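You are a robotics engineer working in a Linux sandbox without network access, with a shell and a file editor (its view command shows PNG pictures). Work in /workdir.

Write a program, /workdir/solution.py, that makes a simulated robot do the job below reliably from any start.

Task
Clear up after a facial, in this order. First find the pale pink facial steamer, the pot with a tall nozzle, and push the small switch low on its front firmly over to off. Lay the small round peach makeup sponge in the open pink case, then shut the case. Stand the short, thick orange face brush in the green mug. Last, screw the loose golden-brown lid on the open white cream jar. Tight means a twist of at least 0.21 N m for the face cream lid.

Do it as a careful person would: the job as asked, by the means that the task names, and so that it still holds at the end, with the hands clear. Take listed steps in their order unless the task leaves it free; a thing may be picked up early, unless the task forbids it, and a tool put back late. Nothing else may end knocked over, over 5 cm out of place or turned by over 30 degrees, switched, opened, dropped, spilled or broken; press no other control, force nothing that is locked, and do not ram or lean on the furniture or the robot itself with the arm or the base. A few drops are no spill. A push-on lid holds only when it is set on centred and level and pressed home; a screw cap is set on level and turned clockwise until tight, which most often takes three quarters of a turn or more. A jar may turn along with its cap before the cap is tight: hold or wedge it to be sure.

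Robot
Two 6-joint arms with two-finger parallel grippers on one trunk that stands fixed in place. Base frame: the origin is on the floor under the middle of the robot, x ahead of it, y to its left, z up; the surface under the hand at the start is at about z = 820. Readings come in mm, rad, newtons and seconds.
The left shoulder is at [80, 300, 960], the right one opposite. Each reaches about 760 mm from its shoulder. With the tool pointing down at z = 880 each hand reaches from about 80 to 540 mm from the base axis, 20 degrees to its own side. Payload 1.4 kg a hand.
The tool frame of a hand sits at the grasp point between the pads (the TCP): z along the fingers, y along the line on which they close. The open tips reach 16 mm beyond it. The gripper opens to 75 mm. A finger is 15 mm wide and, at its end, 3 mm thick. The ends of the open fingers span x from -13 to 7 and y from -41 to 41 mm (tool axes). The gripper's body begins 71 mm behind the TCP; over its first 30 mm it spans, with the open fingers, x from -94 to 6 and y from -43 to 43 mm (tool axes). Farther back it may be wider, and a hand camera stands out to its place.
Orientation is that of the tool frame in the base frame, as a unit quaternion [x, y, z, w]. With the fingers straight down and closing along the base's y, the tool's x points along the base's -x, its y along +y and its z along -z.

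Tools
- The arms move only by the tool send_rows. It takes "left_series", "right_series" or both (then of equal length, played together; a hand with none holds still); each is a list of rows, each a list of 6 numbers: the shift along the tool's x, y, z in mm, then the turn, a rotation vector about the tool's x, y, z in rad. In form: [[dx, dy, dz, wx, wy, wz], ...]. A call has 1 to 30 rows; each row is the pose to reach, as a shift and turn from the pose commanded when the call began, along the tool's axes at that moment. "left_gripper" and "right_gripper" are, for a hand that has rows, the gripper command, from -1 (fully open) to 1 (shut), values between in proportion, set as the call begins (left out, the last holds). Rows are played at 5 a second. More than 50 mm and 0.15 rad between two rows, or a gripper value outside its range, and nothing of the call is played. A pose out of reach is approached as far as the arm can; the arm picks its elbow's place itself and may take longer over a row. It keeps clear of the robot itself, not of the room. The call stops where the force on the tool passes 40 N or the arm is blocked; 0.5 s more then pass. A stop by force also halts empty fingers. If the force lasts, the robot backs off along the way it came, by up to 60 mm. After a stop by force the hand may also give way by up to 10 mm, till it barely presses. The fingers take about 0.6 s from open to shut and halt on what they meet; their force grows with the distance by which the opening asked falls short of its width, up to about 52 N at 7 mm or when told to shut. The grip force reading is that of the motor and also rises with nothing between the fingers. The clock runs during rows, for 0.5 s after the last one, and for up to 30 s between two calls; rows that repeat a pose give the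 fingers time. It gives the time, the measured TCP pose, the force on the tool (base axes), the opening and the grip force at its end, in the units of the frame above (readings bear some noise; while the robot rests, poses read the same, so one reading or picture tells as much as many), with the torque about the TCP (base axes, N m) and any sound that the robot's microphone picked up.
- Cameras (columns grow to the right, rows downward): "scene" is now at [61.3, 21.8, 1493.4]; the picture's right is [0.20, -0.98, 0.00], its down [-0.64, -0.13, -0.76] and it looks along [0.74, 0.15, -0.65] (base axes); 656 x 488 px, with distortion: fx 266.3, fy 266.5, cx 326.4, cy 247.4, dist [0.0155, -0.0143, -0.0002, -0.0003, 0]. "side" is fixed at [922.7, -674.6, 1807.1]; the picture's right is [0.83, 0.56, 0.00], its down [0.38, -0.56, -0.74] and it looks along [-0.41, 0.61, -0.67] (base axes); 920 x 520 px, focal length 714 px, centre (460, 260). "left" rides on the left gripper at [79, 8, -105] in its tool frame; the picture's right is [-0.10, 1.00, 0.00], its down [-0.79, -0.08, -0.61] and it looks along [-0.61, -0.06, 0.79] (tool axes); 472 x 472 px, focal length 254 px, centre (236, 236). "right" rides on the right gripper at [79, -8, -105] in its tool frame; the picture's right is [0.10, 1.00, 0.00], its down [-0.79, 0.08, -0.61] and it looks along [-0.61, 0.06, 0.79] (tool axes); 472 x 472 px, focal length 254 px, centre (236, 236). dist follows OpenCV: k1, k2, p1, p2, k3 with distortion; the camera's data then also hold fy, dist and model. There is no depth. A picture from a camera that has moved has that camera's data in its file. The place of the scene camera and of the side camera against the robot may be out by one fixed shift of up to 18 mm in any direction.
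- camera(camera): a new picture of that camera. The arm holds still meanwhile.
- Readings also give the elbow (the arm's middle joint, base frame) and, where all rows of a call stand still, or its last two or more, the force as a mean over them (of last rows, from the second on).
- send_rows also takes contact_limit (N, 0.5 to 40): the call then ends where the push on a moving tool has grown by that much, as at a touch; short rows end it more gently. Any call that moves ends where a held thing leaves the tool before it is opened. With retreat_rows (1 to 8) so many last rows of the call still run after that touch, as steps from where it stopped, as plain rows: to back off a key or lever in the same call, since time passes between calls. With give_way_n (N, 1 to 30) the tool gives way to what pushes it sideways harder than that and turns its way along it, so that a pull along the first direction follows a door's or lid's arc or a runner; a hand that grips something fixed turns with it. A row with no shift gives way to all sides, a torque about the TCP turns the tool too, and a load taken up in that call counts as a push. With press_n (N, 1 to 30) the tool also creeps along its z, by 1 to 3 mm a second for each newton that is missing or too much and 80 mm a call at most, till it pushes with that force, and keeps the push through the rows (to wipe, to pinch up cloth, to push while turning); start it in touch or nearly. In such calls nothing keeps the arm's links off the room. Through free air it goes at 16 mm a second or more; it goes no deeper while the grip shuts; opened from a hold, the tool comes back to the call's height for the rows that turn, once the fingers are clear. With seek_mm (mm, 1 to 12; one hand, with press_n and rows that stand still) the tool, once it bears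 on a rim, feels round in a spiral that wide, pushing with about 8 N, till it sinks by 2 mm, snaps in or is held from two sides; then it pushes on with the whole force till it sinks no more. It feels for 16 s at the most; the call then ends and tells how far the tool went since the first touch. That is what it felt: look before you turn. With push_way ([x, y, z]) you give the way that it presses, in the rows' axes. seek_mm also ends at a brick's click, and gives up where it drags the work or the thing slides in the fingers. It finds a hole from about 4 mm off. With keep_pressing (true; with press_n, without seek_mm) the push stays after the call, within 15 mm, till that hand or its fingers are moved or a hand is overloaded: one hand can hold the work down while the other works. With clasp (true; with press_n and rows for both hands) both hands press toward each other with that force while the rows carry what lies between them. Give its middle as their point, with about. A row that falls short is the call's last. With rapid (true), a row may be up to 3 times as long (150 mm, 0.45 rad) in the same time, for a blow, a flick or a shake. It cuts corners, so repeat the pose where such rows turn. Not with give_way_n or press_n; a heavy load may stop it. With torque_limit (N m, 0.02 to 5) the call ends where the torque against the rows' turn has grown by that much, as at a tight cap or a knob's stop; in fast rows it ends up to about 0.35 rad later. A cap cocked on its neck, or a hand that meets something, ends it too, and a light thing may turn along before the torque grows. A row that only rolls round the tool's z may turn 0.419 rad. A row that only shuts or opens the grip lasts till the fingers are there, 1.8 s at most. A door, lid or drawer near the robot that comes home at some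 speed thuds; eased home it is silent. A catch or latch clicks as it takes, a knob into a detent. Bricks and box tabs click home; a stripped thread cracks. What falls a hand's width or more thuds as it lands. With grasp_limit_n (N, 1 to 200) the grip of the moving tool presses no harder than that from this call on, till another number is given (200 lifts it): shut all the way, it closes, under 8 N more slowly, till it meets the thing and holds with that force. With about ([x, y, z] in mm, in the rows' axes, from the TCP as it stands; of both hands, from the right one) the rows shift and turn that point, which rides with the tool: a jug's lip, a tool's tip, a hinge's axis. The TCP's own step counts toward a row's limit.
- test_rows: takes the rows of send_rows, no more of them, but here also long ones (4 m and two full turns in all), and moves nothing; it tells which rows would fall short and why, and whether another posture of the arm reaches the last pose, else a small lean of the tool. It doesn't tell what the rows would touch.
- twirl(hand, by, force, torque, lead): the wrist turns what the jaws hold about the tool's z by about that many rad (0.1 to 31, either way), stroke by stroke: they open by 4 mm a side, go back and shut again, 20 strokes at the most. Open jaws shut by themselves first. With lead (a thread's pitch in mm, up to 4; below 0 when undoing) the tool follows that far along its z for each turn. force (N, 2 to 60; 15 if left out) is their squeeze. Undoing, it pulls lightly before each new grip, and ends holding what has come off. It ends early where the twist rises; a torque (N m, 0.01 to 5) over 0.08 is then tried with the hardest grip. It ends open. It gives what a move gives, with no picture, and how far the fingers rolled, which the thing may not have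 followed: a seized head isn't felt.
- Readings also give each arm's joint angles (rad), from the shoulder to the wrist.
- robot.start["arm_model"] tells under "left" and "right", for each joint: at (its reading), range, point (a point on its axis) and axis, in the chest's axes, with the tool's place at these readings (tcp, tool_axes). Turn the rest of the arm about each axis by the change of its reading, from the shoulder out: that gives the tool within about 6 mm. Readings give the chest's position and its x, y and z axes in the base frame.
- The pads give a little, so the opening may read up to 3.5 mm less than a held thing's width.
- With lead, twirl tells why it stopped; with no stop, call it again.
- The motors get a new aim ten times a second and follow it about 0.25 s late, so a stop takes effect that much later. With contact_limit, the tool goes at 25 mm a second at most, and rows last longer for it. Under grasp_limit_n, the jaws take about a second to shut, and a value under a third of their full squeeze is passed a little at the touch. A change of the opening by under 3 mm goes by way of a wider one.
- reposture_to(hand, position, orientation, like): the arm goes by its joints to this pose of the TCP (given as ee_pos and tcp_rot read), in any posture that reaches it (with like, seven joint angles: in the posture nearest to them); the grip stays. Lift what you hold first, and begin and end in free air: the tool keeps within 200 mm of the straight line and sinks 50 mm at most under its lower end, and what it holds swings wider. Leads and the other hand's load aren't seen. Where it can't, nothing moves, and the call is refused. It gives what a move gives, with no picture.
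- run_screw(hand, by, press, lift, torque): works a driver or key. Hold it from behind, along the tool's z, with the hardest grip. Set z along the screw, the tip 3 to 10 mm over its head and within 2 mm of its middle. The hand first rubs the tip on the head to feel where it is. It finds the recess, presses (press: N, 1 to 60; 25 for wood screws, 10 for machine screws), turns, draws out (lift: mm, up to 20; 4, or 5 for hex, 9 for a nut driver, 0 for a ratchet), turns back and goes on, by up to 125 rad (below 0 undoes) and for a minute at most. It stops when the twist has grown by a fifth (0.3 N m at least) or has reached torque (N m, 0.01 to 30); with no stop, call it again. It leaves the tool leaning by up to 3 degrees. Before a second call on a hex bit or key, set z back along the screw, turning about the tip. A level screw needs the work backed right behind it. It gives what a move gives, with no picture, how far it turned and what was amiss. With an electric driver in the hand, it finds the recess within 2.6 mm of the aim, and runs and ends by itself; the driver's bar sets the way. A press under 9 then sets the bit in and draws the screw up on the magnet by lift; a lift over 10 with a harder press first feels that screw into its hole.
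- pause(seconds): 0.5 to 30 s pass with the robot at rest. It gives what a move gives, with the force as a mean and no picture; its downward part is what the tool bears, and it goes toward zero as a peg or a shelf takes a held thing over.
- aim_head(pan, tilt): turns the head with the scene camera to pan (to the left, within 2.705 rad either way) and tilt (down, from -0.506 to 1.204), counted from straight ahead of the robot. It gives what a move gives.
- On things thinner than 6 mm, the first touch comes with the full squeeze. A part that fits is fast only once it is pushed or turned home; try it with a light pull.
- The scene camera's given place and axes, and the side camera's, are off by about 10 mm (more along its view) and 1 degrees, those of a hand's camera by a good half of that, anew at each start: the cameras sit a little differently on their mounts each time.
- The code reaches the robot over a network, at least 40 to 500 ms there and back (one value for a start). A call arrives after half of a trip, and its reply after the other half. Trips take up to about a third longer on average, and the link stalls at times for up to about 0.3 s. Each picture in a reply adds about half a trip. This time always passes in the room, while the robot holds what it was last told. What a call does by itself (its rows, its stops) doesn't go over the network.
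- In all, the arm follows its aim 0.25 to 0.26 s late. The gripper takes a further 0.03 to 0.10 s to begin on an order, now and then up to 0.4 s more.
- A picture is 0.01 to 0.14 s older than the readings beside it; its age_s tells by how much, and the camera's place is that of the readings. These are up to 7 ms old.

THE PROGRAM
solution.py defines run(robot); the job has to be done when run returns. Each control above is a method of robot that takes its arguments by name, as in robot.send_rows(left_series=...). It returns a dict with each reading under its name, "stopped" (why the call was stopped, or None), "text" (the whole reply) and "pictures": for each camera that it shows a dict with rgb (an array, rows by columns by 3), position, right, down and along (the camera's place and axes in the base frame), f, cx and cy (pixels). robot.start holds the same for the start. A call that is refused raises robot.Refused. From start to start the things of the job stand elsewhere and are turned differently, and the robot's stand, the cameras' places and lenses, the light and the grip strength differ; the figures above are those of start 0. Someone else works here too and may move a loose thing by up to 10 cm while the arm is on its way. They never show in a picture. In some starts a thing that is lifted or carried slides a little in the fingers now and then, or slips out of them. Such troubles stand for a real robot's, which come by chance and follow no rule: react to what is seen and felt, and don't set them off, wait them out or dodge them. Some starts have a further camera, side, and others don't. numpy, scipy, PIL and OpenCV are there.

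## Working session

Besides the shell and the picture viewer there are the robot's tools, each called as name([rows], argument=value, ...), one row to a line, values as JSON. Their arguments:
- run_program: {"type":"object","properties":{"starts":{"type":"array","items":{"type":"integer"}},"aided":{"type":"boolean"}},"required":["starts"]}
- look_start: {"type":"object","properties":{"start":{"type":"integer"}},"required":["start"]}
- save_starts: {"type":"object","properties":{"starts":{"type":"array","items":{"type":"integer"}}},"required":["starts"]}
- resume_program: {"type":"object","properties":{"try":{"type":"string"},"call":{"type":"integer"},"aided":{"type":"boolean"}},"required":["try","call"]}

Start 0 reads:
clock: 0.0
left_ee_pos: [397.5, 297.9, 885.1]
left_tcp_rot: [0.004, 1.0, -0.003, 0.001]
left_wrist_force: [0.9, 0.1, 0.3]
left_ft_torque: [-0.01, -0.02, 0.0]
left_width: 75.0
left_finger_force: 0.0
left_joint angles: [0.003, 0.466, 0.0, 1.627, 1.045, 1.564, -0.005]
left_elbow: [199.1, 299.1, 1195.9]
right_ee_pos: [397.1, -302.8, 884.4]
right_tcp_rot: [0.0, 1.0, -0.004, 0.0]
right_wrist_force: [0.0, 0.4, -0.2]
right_ft_torque: [-0.03, -0.02, 0.0]
right_width: 75.0
right_finger_force: 0.0
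right_joint angles: [-0.003, 0.468, 0.0, 1.628, 1.045, 1.578, -0.003]
right_elbow: [199.1, -300.9, 1196.1]
chest position: [-0.0, 0.0, 959.9]
chest axes: [[1.0, 0.0, 0.0], [0.0, 1.0, 0.0], [0.0, 0.0, 1.0]]
head pan, tilt: [0.199, 0.714]
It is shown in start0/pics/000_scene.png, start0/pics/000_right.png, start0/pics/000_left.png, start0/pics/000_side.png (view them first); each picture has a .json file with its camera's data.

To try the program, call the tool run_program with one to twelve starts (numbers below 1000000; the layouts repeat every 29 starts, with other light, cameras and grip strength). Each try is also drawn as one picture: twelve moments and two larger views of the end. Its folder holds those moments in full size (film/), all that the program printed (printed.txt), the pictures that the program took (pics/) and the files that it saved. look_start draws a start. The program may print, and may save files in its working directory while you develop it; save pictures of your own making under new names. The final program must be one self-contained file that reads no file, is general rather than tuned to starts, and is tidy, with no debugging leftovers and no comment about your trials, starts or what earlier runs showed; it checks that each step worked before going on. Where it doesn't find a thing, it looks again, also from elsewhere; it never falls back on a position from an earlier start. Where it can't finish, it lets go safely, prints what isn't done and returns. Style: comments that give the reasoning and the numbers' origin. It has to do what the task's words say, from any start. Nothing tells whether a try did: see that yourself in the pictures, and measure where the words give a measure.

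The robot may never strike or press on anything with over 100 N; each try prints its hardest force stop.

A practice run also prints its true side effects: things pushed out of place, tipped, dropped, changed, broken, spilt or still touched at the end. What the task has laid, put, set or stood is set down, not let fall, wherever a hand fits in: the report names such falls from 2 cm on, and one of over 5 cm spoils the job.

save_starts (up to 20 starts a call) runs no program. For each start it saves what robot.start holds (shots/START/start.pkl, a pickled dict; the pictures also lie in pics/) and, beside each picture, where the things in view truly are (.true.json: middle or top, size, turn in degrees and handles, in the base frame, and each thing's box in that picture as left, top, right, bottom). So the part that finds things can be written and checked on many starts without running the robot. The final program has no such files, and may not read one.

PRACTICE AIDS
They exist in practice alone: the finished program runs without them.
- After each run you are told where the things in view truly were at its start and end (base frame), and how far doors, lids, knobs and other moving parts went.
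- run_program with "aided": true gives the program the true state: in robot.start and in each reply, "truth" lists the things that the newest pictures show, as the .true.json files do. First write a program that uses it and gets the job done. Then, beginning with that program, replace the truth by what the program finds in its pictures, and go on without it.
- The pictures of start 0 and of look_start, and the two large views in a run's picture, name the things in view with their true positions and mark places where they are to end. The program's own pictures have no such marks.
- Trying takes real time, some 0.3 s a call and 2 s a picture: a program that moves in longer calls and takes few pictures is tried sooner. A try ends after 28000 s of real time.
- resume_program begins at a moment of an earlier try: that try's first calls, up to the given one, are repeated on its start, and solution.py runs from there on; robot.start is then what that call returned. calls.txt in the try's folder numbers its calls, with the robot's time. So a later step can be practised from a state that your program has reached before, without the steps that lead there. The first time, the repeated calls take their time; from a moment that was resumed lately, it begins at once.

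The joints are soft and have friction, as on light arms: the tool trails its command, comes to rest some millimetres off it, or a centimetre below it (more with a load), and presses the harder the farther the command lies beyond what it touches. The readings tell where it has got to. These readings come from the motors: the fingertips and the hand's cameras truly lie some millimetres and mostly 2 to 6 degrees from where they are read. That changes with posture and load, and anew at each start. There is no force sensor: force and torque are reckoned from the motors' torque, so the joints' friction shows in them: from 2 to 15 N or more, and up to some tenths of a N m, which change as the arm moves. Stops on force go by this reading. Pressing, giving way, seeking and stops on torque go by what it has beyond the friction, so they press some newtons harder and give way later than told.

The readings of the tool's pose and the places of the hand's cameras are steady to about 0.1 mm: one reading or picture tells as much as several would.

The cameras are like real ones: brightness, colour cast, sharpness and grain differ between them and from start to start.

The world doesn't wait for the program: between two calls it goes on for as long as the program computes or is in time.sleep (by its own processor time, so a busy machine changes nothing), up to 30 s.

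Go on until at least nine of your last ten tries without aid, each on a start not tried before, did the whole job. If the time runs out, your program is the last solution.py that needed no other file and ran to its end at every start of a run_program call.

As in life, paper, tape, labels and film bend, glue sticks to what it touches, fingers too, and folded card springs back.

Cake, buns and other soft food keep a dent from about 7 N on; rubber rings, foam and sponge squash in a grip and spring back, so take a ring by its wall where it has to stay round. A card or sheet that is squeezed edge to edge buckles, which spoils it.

```bash
cd /workdir; ls -laR . | head -50; nproc; free -g; python3 -c "import sys, numpy, scipy, cv2, PIL; print(sys.version, numpy.__version__, scipy.__version__, cv2.__version__, PIL.__version__)"; pip list 2>/dev/null
```

```text
.:
total 16
drwxr-xr-x  4 agent agent 4096 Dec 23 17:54 .
drwxr-xr-x 22 root  root  4096 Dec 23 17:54 ..
drwxr-xr-x  2 agent agent 4096 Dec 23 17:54 pics
drwxr-xr-x  3 agent agent 4096 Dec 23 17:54 start0

./pics:
total 8
drwxr-xr-x 2 agent agent 4096 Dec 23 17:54 .
drwxr-xr-x 4 agent agent 4096 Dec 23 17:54 ..

./start0:
total 12
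drwxr-xr-x 3 agent agent 4096 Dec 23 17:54 .
drwxr-xr-x 4 agent agent 4096 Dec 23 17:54 ..
drwxr-xr-x 2 agent agent 4096 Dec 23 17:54 pics

./start0/pics:
total 1876
drwxr-xr-x 2 agent agent   4096 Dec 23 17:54 .
drwxr-xr-x 3 agent agent   4096 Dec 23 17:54 ..
-rw-r--r-- 1 agent agent    194 Jan  1  1970 000_left.json
-rw-r--r-- 1 agent agent 275223 Jan  1  1970 000_left.png
-rw-r--r-- 1 agent agent    195 Jan  1  1970 000_right.json
-rw-r--r-- 1 agent agent 297834 Jan  1  1970 000_right.png
-rw-r--r-- 1 agent agent    272 Jan  1  1970 000_scene.json
-rw-r--r-- 1 agent agent 527195 Jan  1  1970 000_scene.png
-rw-r--r-- 1 agent agent    194 Jan  1  1970 000_side.json
-rw-r--r-- 1 agent agent 790106 Jan  1  1970 000_side.png
2
               total        used        free      shared  buff/cache   available
Mem:               3           0           3           0           0           3
Swap:              0           0           0
3.13.15 (main, Aug  5 2026, 12:25:43) [GCC 15.3.0] 2.3.5 1.16.1 4.12.0 12.3.0
```

View /workdir/start0/pics/000_scene.png

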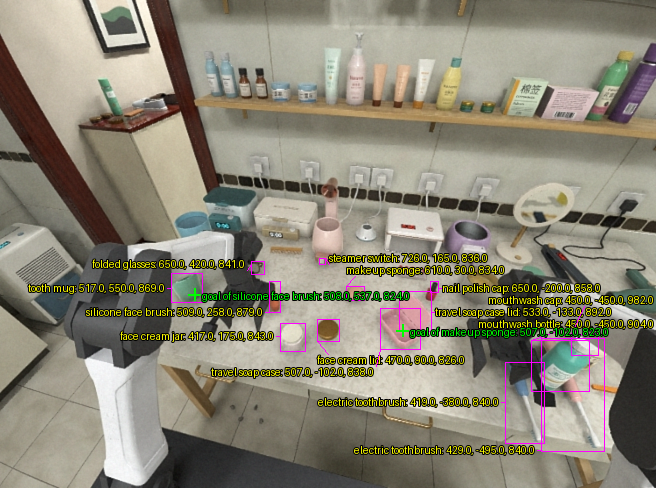

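View /workdir/start0/pics/000_right.png

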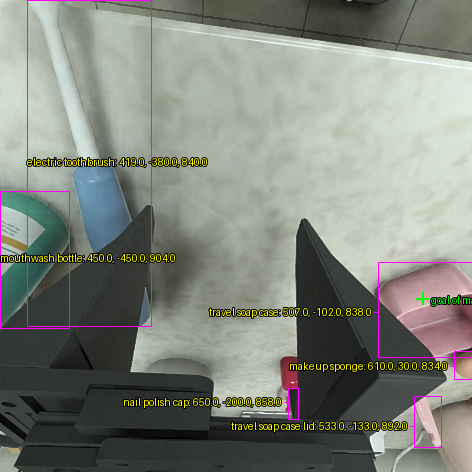

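View /workdir/start0/pics/000_left.png

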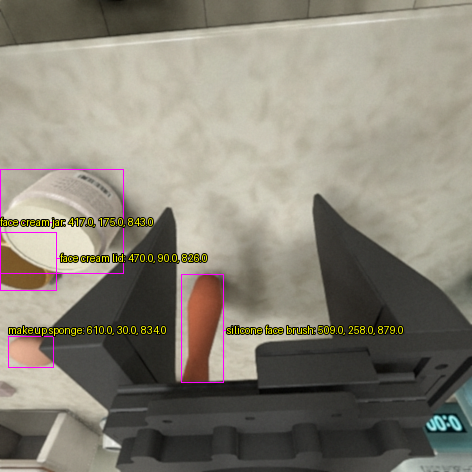

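View /workdir/start0/pics/000_side.png

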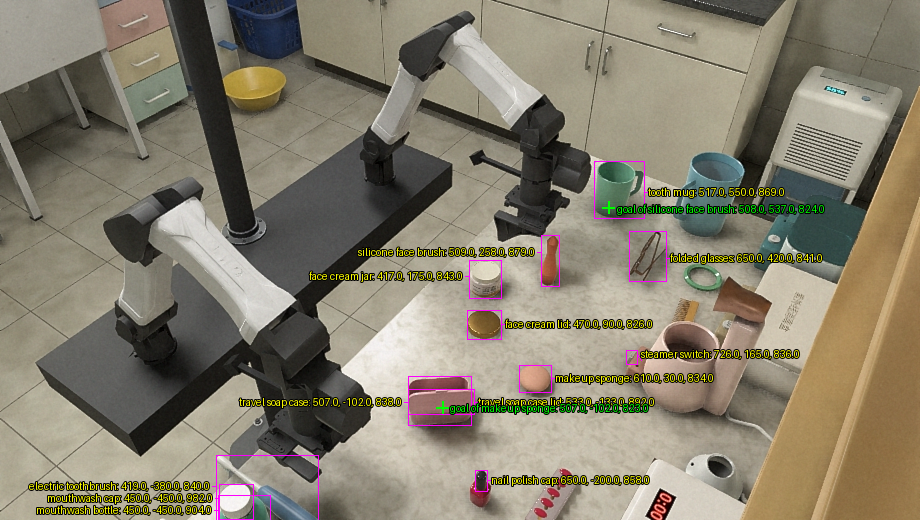

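save_starts(starts=[0,1,2,3,4,5,6,7,8,9,10,11,12,13,14,15,16,17,18,19])

```text
shots/0: start.pkl, pics/000_scene.true.json, pics/000_right.true.json, pics/000_left.true.json, pics/000_side.true.json
shots/1: start.pkl, pics/000_scene.true.json, pics/000_right.true.json, pics/000_left.true.json, pics/000_side.true.json
shots/2: start.pkl, pics/000_scene.true.json, pics/000_right.true.json, pics/000_left.true.json, pics/000_side.true.json
shots/3: start.pkl, pics/000_scene.true.json, pics/000_right.true.json, pics/000_left.true.json, pics/000_side.true.json
shots/4: start.pkl, pics/000_scene.true.json, pics/000_right.true.json, pics/000_left.true.json, pics/000_side.true.json
shots/5: start.pkl, pics/000_scene.true.json, pics/000_right.true.json, pics/000_left.true.json, pics/000_side.true.json
shots/6: start.pkl, pics/000_scene.true.json, pics/000_right.true.json, pics/000_left.true.json, pics/000_side.true.json
shots/7: start.pkl, pics/000_scene.true.json, pics/000_right.true.json, pics/000_left.true.json, pics/000_side.true.json
shots/8: start.pkl, pics/000_scene.true.json, pics/000_right.true.json, pics/000_left.true.json, pics/000_side.true.json
shots/9: start.pkl, pics/000_scene.true.json, pics/000_right.true.json, pics/000_left.true.json, pics/000_side.true.json
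shots/10: start.pkl, pics/000_scene.true.json, pics/000_right.true.json, pics/000_left.true.json, pics/000_side.true.json
shots/11: start.pkl, pics/000_scene.true.json, pics/000_right.true.json, pics/000_left.true.json, pics/000_side.true.json
shots/12: start.pkl, pics/000_scene.true.json, pics/000_right.true.json, pics/000_left.true.json, pics/000_side.true.json
shots/13: start.pkl, pics/000_scene.true.json, pics/000_right.true.json, pics/000_left.true.json, pics/000_side.true.json
shots/14: start.pkl, pics/000_scene.true.json, pics/000_right.true.json, pics/000_left.true.json, pics/000_side.true.json
shots/15: start.pkl, pics/000_scene.true.json, pics/000_right.true.json, pics/000_left.true.json, pics/000_side.true.json
shots/16: start.pkl, pics/000_scene.true.json, pics/000_right.true.json, pics/000_left.true.json, pics/000_side.true.json
shots/17: start.pkl, pics/000_scene.true.json, pics/000_right.true.json, pics/000_left.true.json, pics/000_side.true.json
shots/18: start.pkl, pics/000_scene.true.json, pics/000_right.true.json, pics/000_left.true.json, pics/000_side.true.json
shots/19: start.pkl, pics/000_scene.true.json, pics/000_right.true.json, pics/000_left.true.json, pics/000_side.true.json
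```

```bash
cd /workdir; cat start0/pics/*.json; ls -R shots | head -30; cat shots/0/pics/*scene*.true.json
```

```text
{"position": [317.6, 305.4, 989.2], "right": [0.1074, 0.9942, -0.0058], "down": [0.7844, -0.0811, 0.615], "along": [0.611, -0.0706, -0.7884], "f": 253.8, "cx": 236.0, "cy": 236.0, "age_s": 0.03}{"position": [318.1, -309.9, 989.6], "right": [-0.0968, 0.9953, -0.007], "down": [0.7867, 0.0808, 0.612], "along": [0.6097, 0.0537, -0.7909], "f": 253.8, "cx": 236.0, "cy": 236.0, "age_s": 0.048}{"position": [61.3, 21.8, 1493.4], "right": [0.1983, -0.9801, 0.0], "down": [-0.6412, -0.1298, -0.7563], "along": [0.7413, 0.15, -0.6542], "f": 266.3, "cx": 326.4, "cy": 247.4, "fy": 266.5, "dist": [0.0155, -0.0143, -0.0002, -0.0003, 0], "model": "radial", "age_s": 0.047}{"position": [922.7, -674.6, 1807.1], "right": [0.8312, 0.556, 0.0], "down": [0.3752, -0.5609, -0.738], "along": [-0.4103, 0.6134, -0.6748], "f": 714.3, "cx": 460.0, "cy": 260.0, "age_s": 0.065}shots:
0
1
10
11
12
13
14
15
16
17
18
19
2
3
4
5
6
7
8
9

shots/0:
pics
start.pkl

shots/0/pics:
000_left.json
000_left.png
000_left.true.json
{"time_s": 0.0, "things": [{"name": "steamer switch", "centre": [726.0, 165.0, 836.0], "handles": [[723.0, 165.0, 837.0]], "moves": "turns", "axis": [0.0, 1.0, 0.0], "pivot": [727.0, 165.0, 836.0], "now": 9.0, "shut_open": [-9.0, 9.0], "box": [319, 258, 325, 264]}, {"name": "makeup sponge", "centre": [610.0, 30.0, 834.0], "corners": [[636.0, 30.0, 834.0], [610.0, 57.0, 834.0], [584.0, 30.0, 834.0], [610.0, 3.0, 834.0]], "top_z": 848.0, "box": [346, 286, 364, 300]}, {"name": "travel soap case", "top": [507.0, -102.0, 823.0], "size": [90.0, 58.0], "yaw": -140.0}, {"name": "travel soap case lid", "centre": [533.0, -133.0, 892.0], "handles": [[537.0, -138.0, 928.0]], "moves":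 "turns", "axis": [0.77, 0.64, 0.0], "pivot": [529.0, -128.0, 858.0], "now": 100.0, "shut_open": [0.0, 140.0], "box": [399, 291, 431, 331]}, {"name": "silicone face brush", "centre": [509.0, 258.0, 879.0], "size": [32.0, 32.0, 118.0], "yaw": -180.0, "tilt": 0, "foot_top_z": [820.0, 938.0], "box": [269, 281, 280, 312]}, {"name": "mint mug", "top": [508.0, 537.0, 824.0], "size": [47.0, 47.0], "yaw": 56.0}, {"name": "face cream jar", "centre": [417.0, 175.0, 843.0], "size": [60.0, 60.0, 46.0], "yaw": 44.0, "tilt": 0, "foot_top_z": [820.0, 866.0], "box": [280, 323, 305, 351]}, {"name": "electric toothbrush", "centre": [419.0, -380.0, 840.0], "size": [29.0, 29.0, 243.0], "yaw": -90.0, "tilt": 87, "foot_top_z": [820.0, 860.0], "box": [505, 362, 544, 443]}, {"name": "mouthwash bottle", "centre": [450.0, -450.0, 904.0], "size": [60.0, 60.0, 168.0], "yaw": -90.0, "tilt": 0, "foot_top_z": [820.0, 988.0], "box": [531, 340, 589, 391]}, {"name": "mouthwash cap", "centre": [450.0, -450.0, 982.0], "size": [38.0, 38.0, 18.0], "yaw": -90.0, "tilt": 0, "foot_top_z": [973.0, 991.0], "box": [571, 334, 598, 355]}, {"name": "electric toothbrush", "centre": [429.0, -495.0, 840.0], "size": [29.0, 29.0, 243.0], "yaw": -90.0, "tilt": 87, "foot_top_z": [820.0, 860.0], "box": [541, 338, 604, 451]}, {"name": "face cream lid", "centre": [470.0, 90.0, 826.0], "size": [61.0, 58.0, 13.0], "yaw": -90.0, "tilt": 0, "foot_top_z": [820.0, 833.0], "box": [317, 319, 339, 341]}, {"name": "travel soap case", "centre": [507.0, -102.0, 838.0], "size": [100.0, 68.0, 36.0], "yaw": -140.0, "tilt": 0, "foot_top_z": [820.0, 856.0], "box": [380, 308, 420, 349]}, {"name": "tooth mug", "centre": [517.0, 550.0, 869.0], "size": [111.0, 76.0, 98.0], "yaw": 56.0, "tilt": 0, "foot_top_z": [820.0, 918.0], "box": [171, 273, 202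, 302]}, {"name": "nail polish cap", "centre": [650.0, -200.0, 858.0], "size": [15.0, 15.0, 60.0], "yaw": -90.0, "tilt": 0, "foot_top_z": [828.0, 888.0], "box": [430, 281, 438, 292]}, {"name": "folded glasses", "centre": [650.0, 420.0, 841.0], "size": [138.0, 50.0, 41.0], "yaw": -85.0, "tilt": 0, "foot_top_z": [820.0, 861.0], "box": [251, 261, 264, 274]}]}
```

save_starts(starts=[20,21,22,23,24,25,26,27,28,29,30,31,32,33,34,35,36,37,38,39])

```text
shots/20: start.pkl, pics/000_scene.true.json, pics/000_right.true.json, pics/000_left.true.json, pics/000_side.true.json
shots/21: start.pkl, pics/000_scene.true.json, pics/000_right.true.json, pics/000_left.true.json, pics/000_side.true.json
shots/22: start.pkl, pics/000_scene.true.json, pics/000_right.true.json, pics/000_left.true.json, pics/000_side.true.json
shots/23: start.pkl, pics/000_scene.true.json, pics/000_right.true.json, pics/000_left.true.json, pics/000_side.true.json
shots/24: start.pkl, pics/000_scene.true.json, pics/000_right.true.json, pics/000_left.true.json, pics/000_side.true.json
shots/25: start.pkl, pics/000_scene.true.json, pics/000_right.true.json, pics/000_left.true.json, pics/000_side.true.json
shots/26: start.pkl, pics/000_scene.true.json, pics/000_right.true.json, pics/000_left.true.json, pics/000_side.true.json
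shots/27: start.pkl, pics/000_scene.true.json, pics/000_right.true.json, pics/000_left.true.json, pics/000_side.true.json
shots/28: start.pkl, pics/000_scene.true.json, pics/000_right.true.json, pics/000_left.true.json, pics/000_side.true.json
shots/29: start.pkl, pics/000_scene.true.json, pics/000_right.true.json, pics/000_left.true.json, pics/000_side.true.json
shots/30: start.pkl, pics/000_scene.true.json, pics/000_right.true.json, pics/000_left.true.json, pics/000_side.true.json
shots/31: start.pkl, pics/000_scene.true.json, pics/000_right.true.json, pics/000_left.true.json, pics/000_side.true.json
shots/32: start.pkl, pics/000_scene.true.json, pics/000_right.true.json, pics/000_left.true.json, pics/000_side.true.json
shots/33: start.pkl, pics/000_scene.true.json, pics/000_right.true.json, pics/000_left.true.json, pics/000_side.true.json
shots/34: start.pkl, pics/000_scene.true.json, pics/000_right.true.json, pics/000_left.true.json, pics/000_side.true.json
shots/35: start.pkl, pics/000_scene.true.json, pics/000_right.true.json, pics/000_left.true.json, pics/000_side.true.json
shots/36: start.pkl, pics/000_scene.true.json, pics/000_right.true.json, pics/000_left.true.json, pics/000_side.true.json
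shots/37: start.pkl, pics/000_scene.true.json, pics/000_right.true.json, pics/000_left.true.json, pics/000_side.true.json
shots/38: start.pkl, pics/000_scene.true.json, pics/000_right.true.json, pics/000_left.true.json, pics/000_side.true.json
shots/39: start.pkl, pics/000_scene.true.json, pics/000_right.true.json, pics/000_left.true.json, pics/000_side.true.json
```

```bash
cd /workdir; cat > dump.py <<'E'
import json,pickle,sys,glob
import numpy as np
np.set_printoptions(suppress=True,linewidth=200)
s=pickle.load(open('shots/0/start.pkl','rb'))
for k,v in s.items():
    if k=='pictures':
        for c,p in v.items(): print(c,{a:(b.shape if a=='rgb' else b) for a,b in p.items()})
    else: print(k,v)
for c in ['side','left','right']:
    print(c); 
    for t in json.load(open(f'shots/0/pics/000_{c}.true.json'))['things']: print('  ',t)
E
python3 dump.py
```

```text
stopped None
text clock: 0.0
left_ee_pos: [397.5, 297.9, 885.1]
left_tcp_rot: [0.004, 1.0, -0.003, 0.001]
left_wrist_force: [0.9, 0.1, 0.3]
left_ft_torque: [-0.01, -0.02, 0.0]
left_width: 75.0
left_finger_force: 0.0
left_joint angles: [0.003, 0.466, 0.0, 1.627, 1.045, 1.564, -0.005]
left_elbow: [199.1, 299.1, 1195.9]
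right_ee_pos: [397.1, -302.8, 884.4]
right_tcp_rot: [0.0, 1.0, -0.004, 0.0]
right_wrist_force: [0.0, 0.4, -0.2]
right_ft_torque: [-0.03, -0.02, 0.0]
right_width: 75.0
right_finger_force: 0.0
right_joint angles: [-0.003, 0.468, 0.0, 1.628, 1.045, 1.578, -0.003]
right_elbow: [199.1, -300.9, 1196.1]
chest position: [-0.0, 0.0, 959.9]
chest axes: [[1.0, 0.0, 0.0], [0.0, 1.0, 0.0], [0.0, 0.0, 1.0]]
head pan, tilt: [0.199, 0.714]
clock 0.0
left_ee_pos [397.5, 297.9, 885.1]
left_tcp_rot [0.004, 1.0, -0.003, 0.001]
left_wrist_force [0.9, 0.1, 0.3]
left_ft_torque [-0.01, -0.02, 0.0]
left_width 75.0
left_finger_force 0.0
left_joint angles [0.003, 0.466, 0.0, 1.627, 1.045, 1.564, -0.005]
left_elbow [199.1, 299.1, 1195.9]
right_ee_pos [397.1, -302.8, 884.4]
right_tcp_rot [0.0, 1.0, -0.004, 0.0]
right_wrist_force [0.0, 0.4, -0.2]
right_ft_torque [-0.03, -0.02, 0.0]
right_width 75.0
right_finger_force 0.0
right_joint angles [-0.003, 0.468, 0.0, 1.628, 1.045, 1.578, -0.003]
right_elbow [199.1, -300.9, 1196.1]
chest position [-0.0, 0.0, 959.9]
chest axes [[1.0, 0.0, 0.0], [0.0, 1.0, 0.0], [0.0, 0.0, 1.0]]
head pan, tilt [0.199, 0.714]
scene {'position': array([  61.3,   21.8, 1493.4]), 'right': array([ 0.1983, -0.9801,  0.    ]), 'down': array([-0.6412, -0.1298, -0.7563]), 'along': array([ 0.7413,  0.15  , -0.6542]), 'f': 266.3, 'cx': 326.4, 'cy': 247.4, 'fy': 266.5, 'dist': array([ 0.0155, -0.0143, -0.0002, -0.0003,  0.    ]), 'model': 'radial', 'age_s': 0.047, 'rgb': (488, 656, 3)}
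right {'position': array([ 318.1, -309.9,  989.6]), 'right': array([-0.0968,  0.9953, -0.007 ]), 'down': array([0.7867, 0.0808, 0.612 ]), 'along': array([ 0.6097,  0.0537, -0.7909]), 'f': 253.8, 'cx': 236.0, 'cy': 236.0, 'age_s': 0.048, 'rgb': (472, 472, 3)}
left {'position': array([317.6, 305.4, 989.2]), 'right': array([ 0.1074,  0.9942, -0.0058]), 'down': array([ 0.7844, -0.0811,  0.615 ]), 'along': array([ 0.611 , -0.0706, -0.7884]), 'f': 253.8, 'cx': 236.0, 'cy': 236.0, 'age_s': 0.03, 'rgb': (472, 472, 3)}
side {'position': array([ 922.7, -674.6, 1807.1]), 'right': array([0.8312, 0.556 , 0.    ]), 'down': array([ 0.3752, -0.5609, -0.738 ]), 'along': array([-0.4103,  0.6134, -0.6748]), 'f': 714.3, 'cx': 460.0, 'cy': 260.0, 'age_s': 0.065, 'rgb': (520, 920, 3)}
arm_model {'left': {'at': [0.00419, 0.46565, 0.0, 1.62734, 1.04632, 1.56416, -0.00541], 'range': [[-2.58309, 3.01942], [-1.53589, 2.05949], [0.0, 0.0], [0.03491, 3.05433], [-1.53589, 1.53589], [0.03491, 3.10669], [-2.05949, 2.05949]], 'point': [[60.0, 300.0, -40.9], [80.0, 299.9, 0.0], [80.0, 299.9, 0.0], [198.5, 299.4, 235.9], [440.8, 298.4, 165.7], [480.5, 298.3, 91.8], [441.0, 298.2, 56.4]], 'axis': [[0.0, 0.0, -1.0], [0.0041, 1.0, 0.0], [0.0, 0.0, 0.0], [0.0041, 1.0, 0.0], [0.0041, 1.0, 0.0], [1.0, -0.0041, 0.0023], [-0.0023, 0.0066, 1.0]], 'slides': [False, False, False, False, False, False, False], 'tcp': [397.3, 297.7, -74.7], 'tool_axes': [[-1.0, 0.0095, -0.0023], [0.0095, 0.9999, -0.0066], [0.0023, -0.0066, -1.0]]}, 'right': {'at': [-0.00436, 0.4674, 0.0, 1.62839, 1.04563, 1.57795, -0.00401], 'range': [[-2.58309, 3.01942], [-1.53589, 2.05949], [0.0, 0.0], [0.03491, 3.05433], [-1.53589, 1.53589], [0.03491, 3.10669], [-2.05949, 2.05949]], 'point': [[60.0, -300.0, -40.9], [80.0, -300.1, 0.0], [80.0, -300.1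, 0.0], [199.0, -300.6, 235.7], [441.0, -301.6, 164.8], [480.5, -301.8, 90.8], [441.0, -301.9, 55.5]], 'axis': [[0.0, 0.0, 1.0], [0.0044, 1.0, 0.0], [0.0, 0.0, 0.0], [0.0044, 1.0, 0.0], [0.0044, 1.0, 0.0], [-1.0, 0.0044, -0.0002], [0.0002, -0.0071, -1.0]], 'slides': [False, False, False, False, False, False, False], 'tcp': [397.1, -302.8, -75.5], 'tool_axes': [[-1.0, 0.0004, -0.0002], [0.0004, 1.0, -0.0071], [0.0002, -0.0071, -1.0]]}}
side
   {'name': 'steamer switch', 'centre': [726.0, 165.0, 836.0], 'handles': [[723.0, 165.0, 837.0]], 'moves': 'turns', 'axis': [0.0, 1.0, 0.0], 'pivot': [727.0, 165.0, 836.0], 'now': 9.0, 'shut_open': [-9.0, 9.0], 'box': [626, 350, 637, 364]}
   {'name': 'makeup sponge', 'centre': [610.0, 30.0, 834.0], 'corners': [[636.0, 30.0, 834.0], [610.0, 57.0, 834.0], [584.0, 30.0, 834.0], [610.0, 3.0, 834.0]], 'top_z': 848.0, 'box': [519, 365, 551, 392]}
   {'name': 'travel soap case', 'top': [507.0, -102.0, 823.0], 'size': [90.0, 58.0], 'yaw': -140.0}
   {'name': 'travel soap case lid', 'centre': [533.0, -133.0, 892.0], 'handles': [[537.0, -138.0, 928.0]], 'moves': 'turns', 'axis': [0.77, 0.64, 0.0], 'pivot': [529.0, -128.0, 858.0], 'now': 100.0, 'shut_open': [0.0, 140.0], 'box': [408, 389, 474, 414]}
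   {'name': 'silicone face brush', 'centre': [509.0, 258.0, 879.0], 'size': [32.0, 32.0, 118.0], 'yaw': -180.0, 'tilt': 0, 'foot_top_z': [820.0, 938.0], 'box': [541, 235, 559, 286]}
   {'name': 'mint mug', 'top': [508.0, 537.0, 824.0], 'size': [47.0, 47.0], 'yaw': 56.0}
   {'name': 'face cream jar', 'centre': [417.0, 175.0, 843.0], 'size': [60.0, 60.0, 46.0], 'yaw': 44.0, 'tilt': 0, 'foot_top_z': [820.0, 866.0], 'box': [469, 260, 501, 298]}
   {'name': 'electric toothbrush', 'centre': [419.0, -380.0, 840.0], 'size': [29.0, 29.0, 243.0], 'yaw': -90.0, 'tilt': 87, 'foot_top_z': [820.0, 860.0], 'box': [216, 455, 318, 520]}
   {'name': 'mouthwash bottle', 'centre': [450.0, -450.0, 904.0], 'size': [60.0, 60.0, 168.0], 'yaw': -90.0, 'tilt': 0, 'foot_top_z': [820.0, 988.0], 'box': [218, 495, 270, 520]}
   {'name': 'mouthwash cap', 'centre': [450.0, -450.0, 982.0], 'size': [38.0, 38.0, 18.0], 'yaw': -90.0, 'tilt': 0, 'foot_top_z': [973.0, 991.0], 'box': [219, 484, 253, 519]}
   {'name': 'electric toothbrush', 'centre': [429.0, -495.0, 840.0], 'size': [29.0, 29.0, 243.0], 'yaw': -90.0, 'tilt': 87, 'foot_top_z': [820.0, 860.0]}
   {'name': 'face cream lid', 'centre': [470.0, 90.0, 826.0], 'size': [61.0, 58.0, 13.0], 'yaw': -90.0, 'tilt': 0, 'foot_top_z': [820.0, 833.0], 'box': [467, 310, 501, 339]}
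   {'name': 'travel soap case', 'centre': [507.0, -102.0, 838.0], 'size': [100.0, 68.0, 36.0], 'yaw': -140.0, 'tilt': 0, 'foot_top_z': [820.0, 856.0], 'box': [408, 376, 471, 425]}
   {'name': 'tooth mug', 'centre': [517.0, 550.0, 869.0], 'size': [111.0, 76.0, 98.0], 'yaw': 56.0, 'tilt': 0, 'foot_top_z': [820.0, 918.0], 'box': [594, 161, 644, 218]}
   {'name': 'nail polish cap', 'centre': [650.0, -200.0, 858.0], 'size': [15.0, 15.0, 60.0], 'yaw': -90.0, 'tilt': 0, 'foot_top_z': [828.0, 888.0], 'box': [475, 470, 487, 491]}
   {'name': 'folded glasses', 'centre': [650.0, 420.0, 841.0], 'size': [138.0, 50.0, 41.0], 'yaw': -85.0, 'tilt': 0, 'foot_top_z': [820.0, 861.0], 'box': [629, 231, 666, 281]}
left
   {'name': 'steamer switch', 'centre': [726.0, 165.0, 836.0], 'handles': [[723.0, 165.0, 837.0]], 'moves': 'turns', 'axis': [0.0, 1.0, 0.0], 'pivot': [727.0, 165.0, 836.0], 'now': 9.0, 'shut_open': [-9.0, 9.0]}
   {'name': 'makeup sponge', 'centre': [610.0, 30.0, 834.0], 'corners': [[636.0, 30.0, 834.0], [610.0, 57.0, 834.0], [584.0, 30.0, 834.0], [610.0, 3.0, 834.0]], 'top_z': 848.0, 'box': [8, 336, 53, 367]}
   {'name': 'travel soap case', 'top': [507.0, -102.0, 823.0], 'size': [90.0, 58.0], 'yaw': -140.0}
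   {'name': 'travel soap case lid', 'centre': [533.0, -133.0, 892.0], 'handles': [[537.0, -138.0, 928.0]], 'moves': 'turns', 'axis': [0.77, 0.64, 0.0], 'pivot': [529.0, -128.0, 858.0], 'now': 100.0, 'shut_open': [0.0, 140.0]}
   {'name': 'silicone face brush', 'centre': [509.0, 258.0, 879.0], 'size': [32.0, 32.0, 118.0], 'yaw': -180.0, 'tilt': 0, 'foot_top_z': [820.0, 938.0], 'box': [181, 274, 223, 382]}
   {'name': 'mint mug', 'top': [508.0, 537.0, 824.0], 'size': [47.0, 47.0], 'yaw': 56.0}
   {'name': 'face cream jar', 'centre': [417.0, 175.0, 843.0], 'size': [60.0, 60.0, 46.0], 'yaw': 44.0, 'tilt': 0, 'foot_top_z': [820.0, 866.0], 'box': [0, 169, 123, 273]}
   {'name': 'electric toothbrush', 'centre': [419.0, -380.0, 840.0], 'size': [29.0, 29.0, 243.0], 'yaw': -90.0, 'tilt': 87, 'foot_top_z': [820.0, 860.0]}
   {'name': 'mouthwash bottle', 'centre': [450.0, -450.0, 904.0], 'size': [60.0, 60.0, 168.0], 'yaw': -90.0, 'tilt': 0, 'foot_top_z': [820.0, 988.0]}
   {'name': 'mouthwash cap', 'centre': [450.0, -450.0, 982.0], 'size': [38.0, 38.0, 18.0], 'yaw': -90.0, 'tilt': 0, 'foot_top_z': [973.0, 991.0]}
   {'name': 'electric toothbrush', 'centre': [429.0, -495.0, 840.0], 'size': [29.0, 29.0, 243.0], 'yaw': -90.0, 'tilt': 87, 'foot_top_z': [820.0, 860.0]}
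   {'name': 'face cream lid', 'centre': [470.0, 90.0, 826.0], 'size': [61.0, 58.0, 13.0], 'yaw': -90.0, 'tilt': 0, 'foot_top_z': [820.0, 833.0], 'box': [0, 232, 56, 290]}
   {'name': 'travel soap case', 'centre': [507.0, -102.0, 838.0], 'size': [100.0, 68.0, 36.0], 'yaw': -140.0, 'tilt': 0, 'foot_top_z': [820.0, 856.0]}
   {'name': 'tooth mug', 'centre': [517.0, 550.0, 869.0], 'size': [111.0, 76.0, 98.0], 'yaw': 56.0, 'tilt': 0, 'foot_top_z': [820.0, 918.0]}
   {'name': 'nail polish cap', 'centre': [650.0, -200.0, 858.0], 'size': [15.0, 15.0, 60.0], 'yaw': -90.0, 'tilt': 0, 'foot_top_z': [828.0, 888.0]}
   {'name': 'folded glasses', 'centre': [650.0, 420.0, 841.0], 'size': [138.0, 50.0, 41.0], 'yaw': -85.0, 'tilt': 0, 'foot_top_z': [820.0, 861.0]}
right
   {'name': 'steamer switch', 'centre': [726.0, 165.0, 836.0], 'handles': [[723.0, 165.0, 837.0]], 'moves': 'turns', 'axis': [0.0, 1.0, 0.0], 'pivot': [727.0, 165.0, 836.0], 'now': 9.0, 'shut_open': [-9.0, 9.0]}
   {'name': 'makeup sponge', 'centre': [610.0, 30.0, 834.0], 'corners': [[636.0, 30.0, 834.0], [610.0, 57.0, 834.0], [584.0, 30.0, 834.0], [610.0, 3.0, 834.0]], 'top_z': 848.0, 'box': [454, 351, 472, 379]}
   {'name': 'travel soap case', 'top': [507.0, -102.0, 823.0], 'size': [90.0, 58.0], 'yaw': -140.0}
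   {'name': 'travel soap case lid', 'centre': [533.0, -133.0, 892.0], 'handles': [[537.0, -138.0, 928.0]], 'moves': 'turns', 'axis': [0.77, 0.64, 0.0], 'pivot': [529.0, -128.0, 858.0], 'now': 100.0, 'shut_open': [0.0, 140.0], 'box': [414, 396, 441, 447]}
   {'name': 'silicone face brush', 'centre': [509.0, 258.0, 879.0], 'size': [32.0, 32.0, 118.0], 'yaw': -180.0, 'tilt': 0, 'foot_top_z': [820.0, 938.0]}
   {'name': 'mint mug', 'top': [508.0, 537.0, 824.0], 'size': [47.0, 47.0], 'yaw': 56.0}
   {'name': 'face cream jar', 'centre': [417.0, 175.0, 843.0], 'size': [60.0, 60.0, 46.0], 'yaw': 44.0, 'tilt': 0, 'foot_top_z': [820.0, 866.0]}
   {'name': 'electric toothbrush', 'centre': [419.0, -380.0, 840.0], 'size': [29.0, 29.0, 243.0], 'yaw': -90.0, 'tilt': 87, 'foot_top_z': [820.0, 860.0], 'box': [27, 0, 151, 326]}
   {'name': 'mouthwash bottle', 'centre': [450.0, -450.0, 904.0], 'size': [60.0, 60.0, 168.0], 'yaw': -90.0, 'tilt': 0, 'foot_top_z': [820.0, 988.0], 'box': [0, 191, 69, 328]}
   {'name': 'mouthwash cap', 'centre': [450.0, -450.0, 982.0], 'size': [38.0, 38.0, 18.0], 'yaw': -90.0, 'tilt': 0, 'foot_top_z': [973.0, 991.0]}
   {'name': 'electric toothbrush', 'centre': [429.0, -495.0, 840.0], 'size': [29.0, 29.0, 243.0], 'yaw': -90.0, 'tilt': 87, 'foot_top_z': [820.0, 860.0]}
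   {'name': 'face cream lid', 'centre': [470.0, 90.0, 826.0], 'size': [61.0, 58.0, 13.0], 'yaw': -90.0, 'tilt': 0, 'foot_top_z': [820.0, 833.0]}
   {'name': 'travel soap case', 'centre': [507.0, -102.0, 838.0], 'size': [100.0, 68.0, 36.0], 'yaw': -140.0, 'tilt': 0, 'foot_top_z': [820.0, 856.0], 'box': [378, 262, 472, 357]}
   {'name': 'tooth mug', 'centre': [517.0, 550.0, 869.0], 'size': [111.0, 76.0, 98.0], 'yaw': 56.0, 'tilt': 0, 'foot_top_z': [820.0, 918.0]}
   {'name': 'nail polish cap', 'centre': [650.0, -200.0, 858.0], 'size': [15.0, 15.0, 60.0], 'yaw': -90.0, 'tilt': 0, 'foot_top_z': [828.0, 888.0], 'box': [288, 388, 298, 419]}
   {'name': 'folded glasses', 'centre': [650.0, 420.0, 841.0], 'size': [138.0, 50.0, 41.0], 'yaw': -85.0, 'tilt': 0, 'foot_top_z': [820.0, 861.0]}
```

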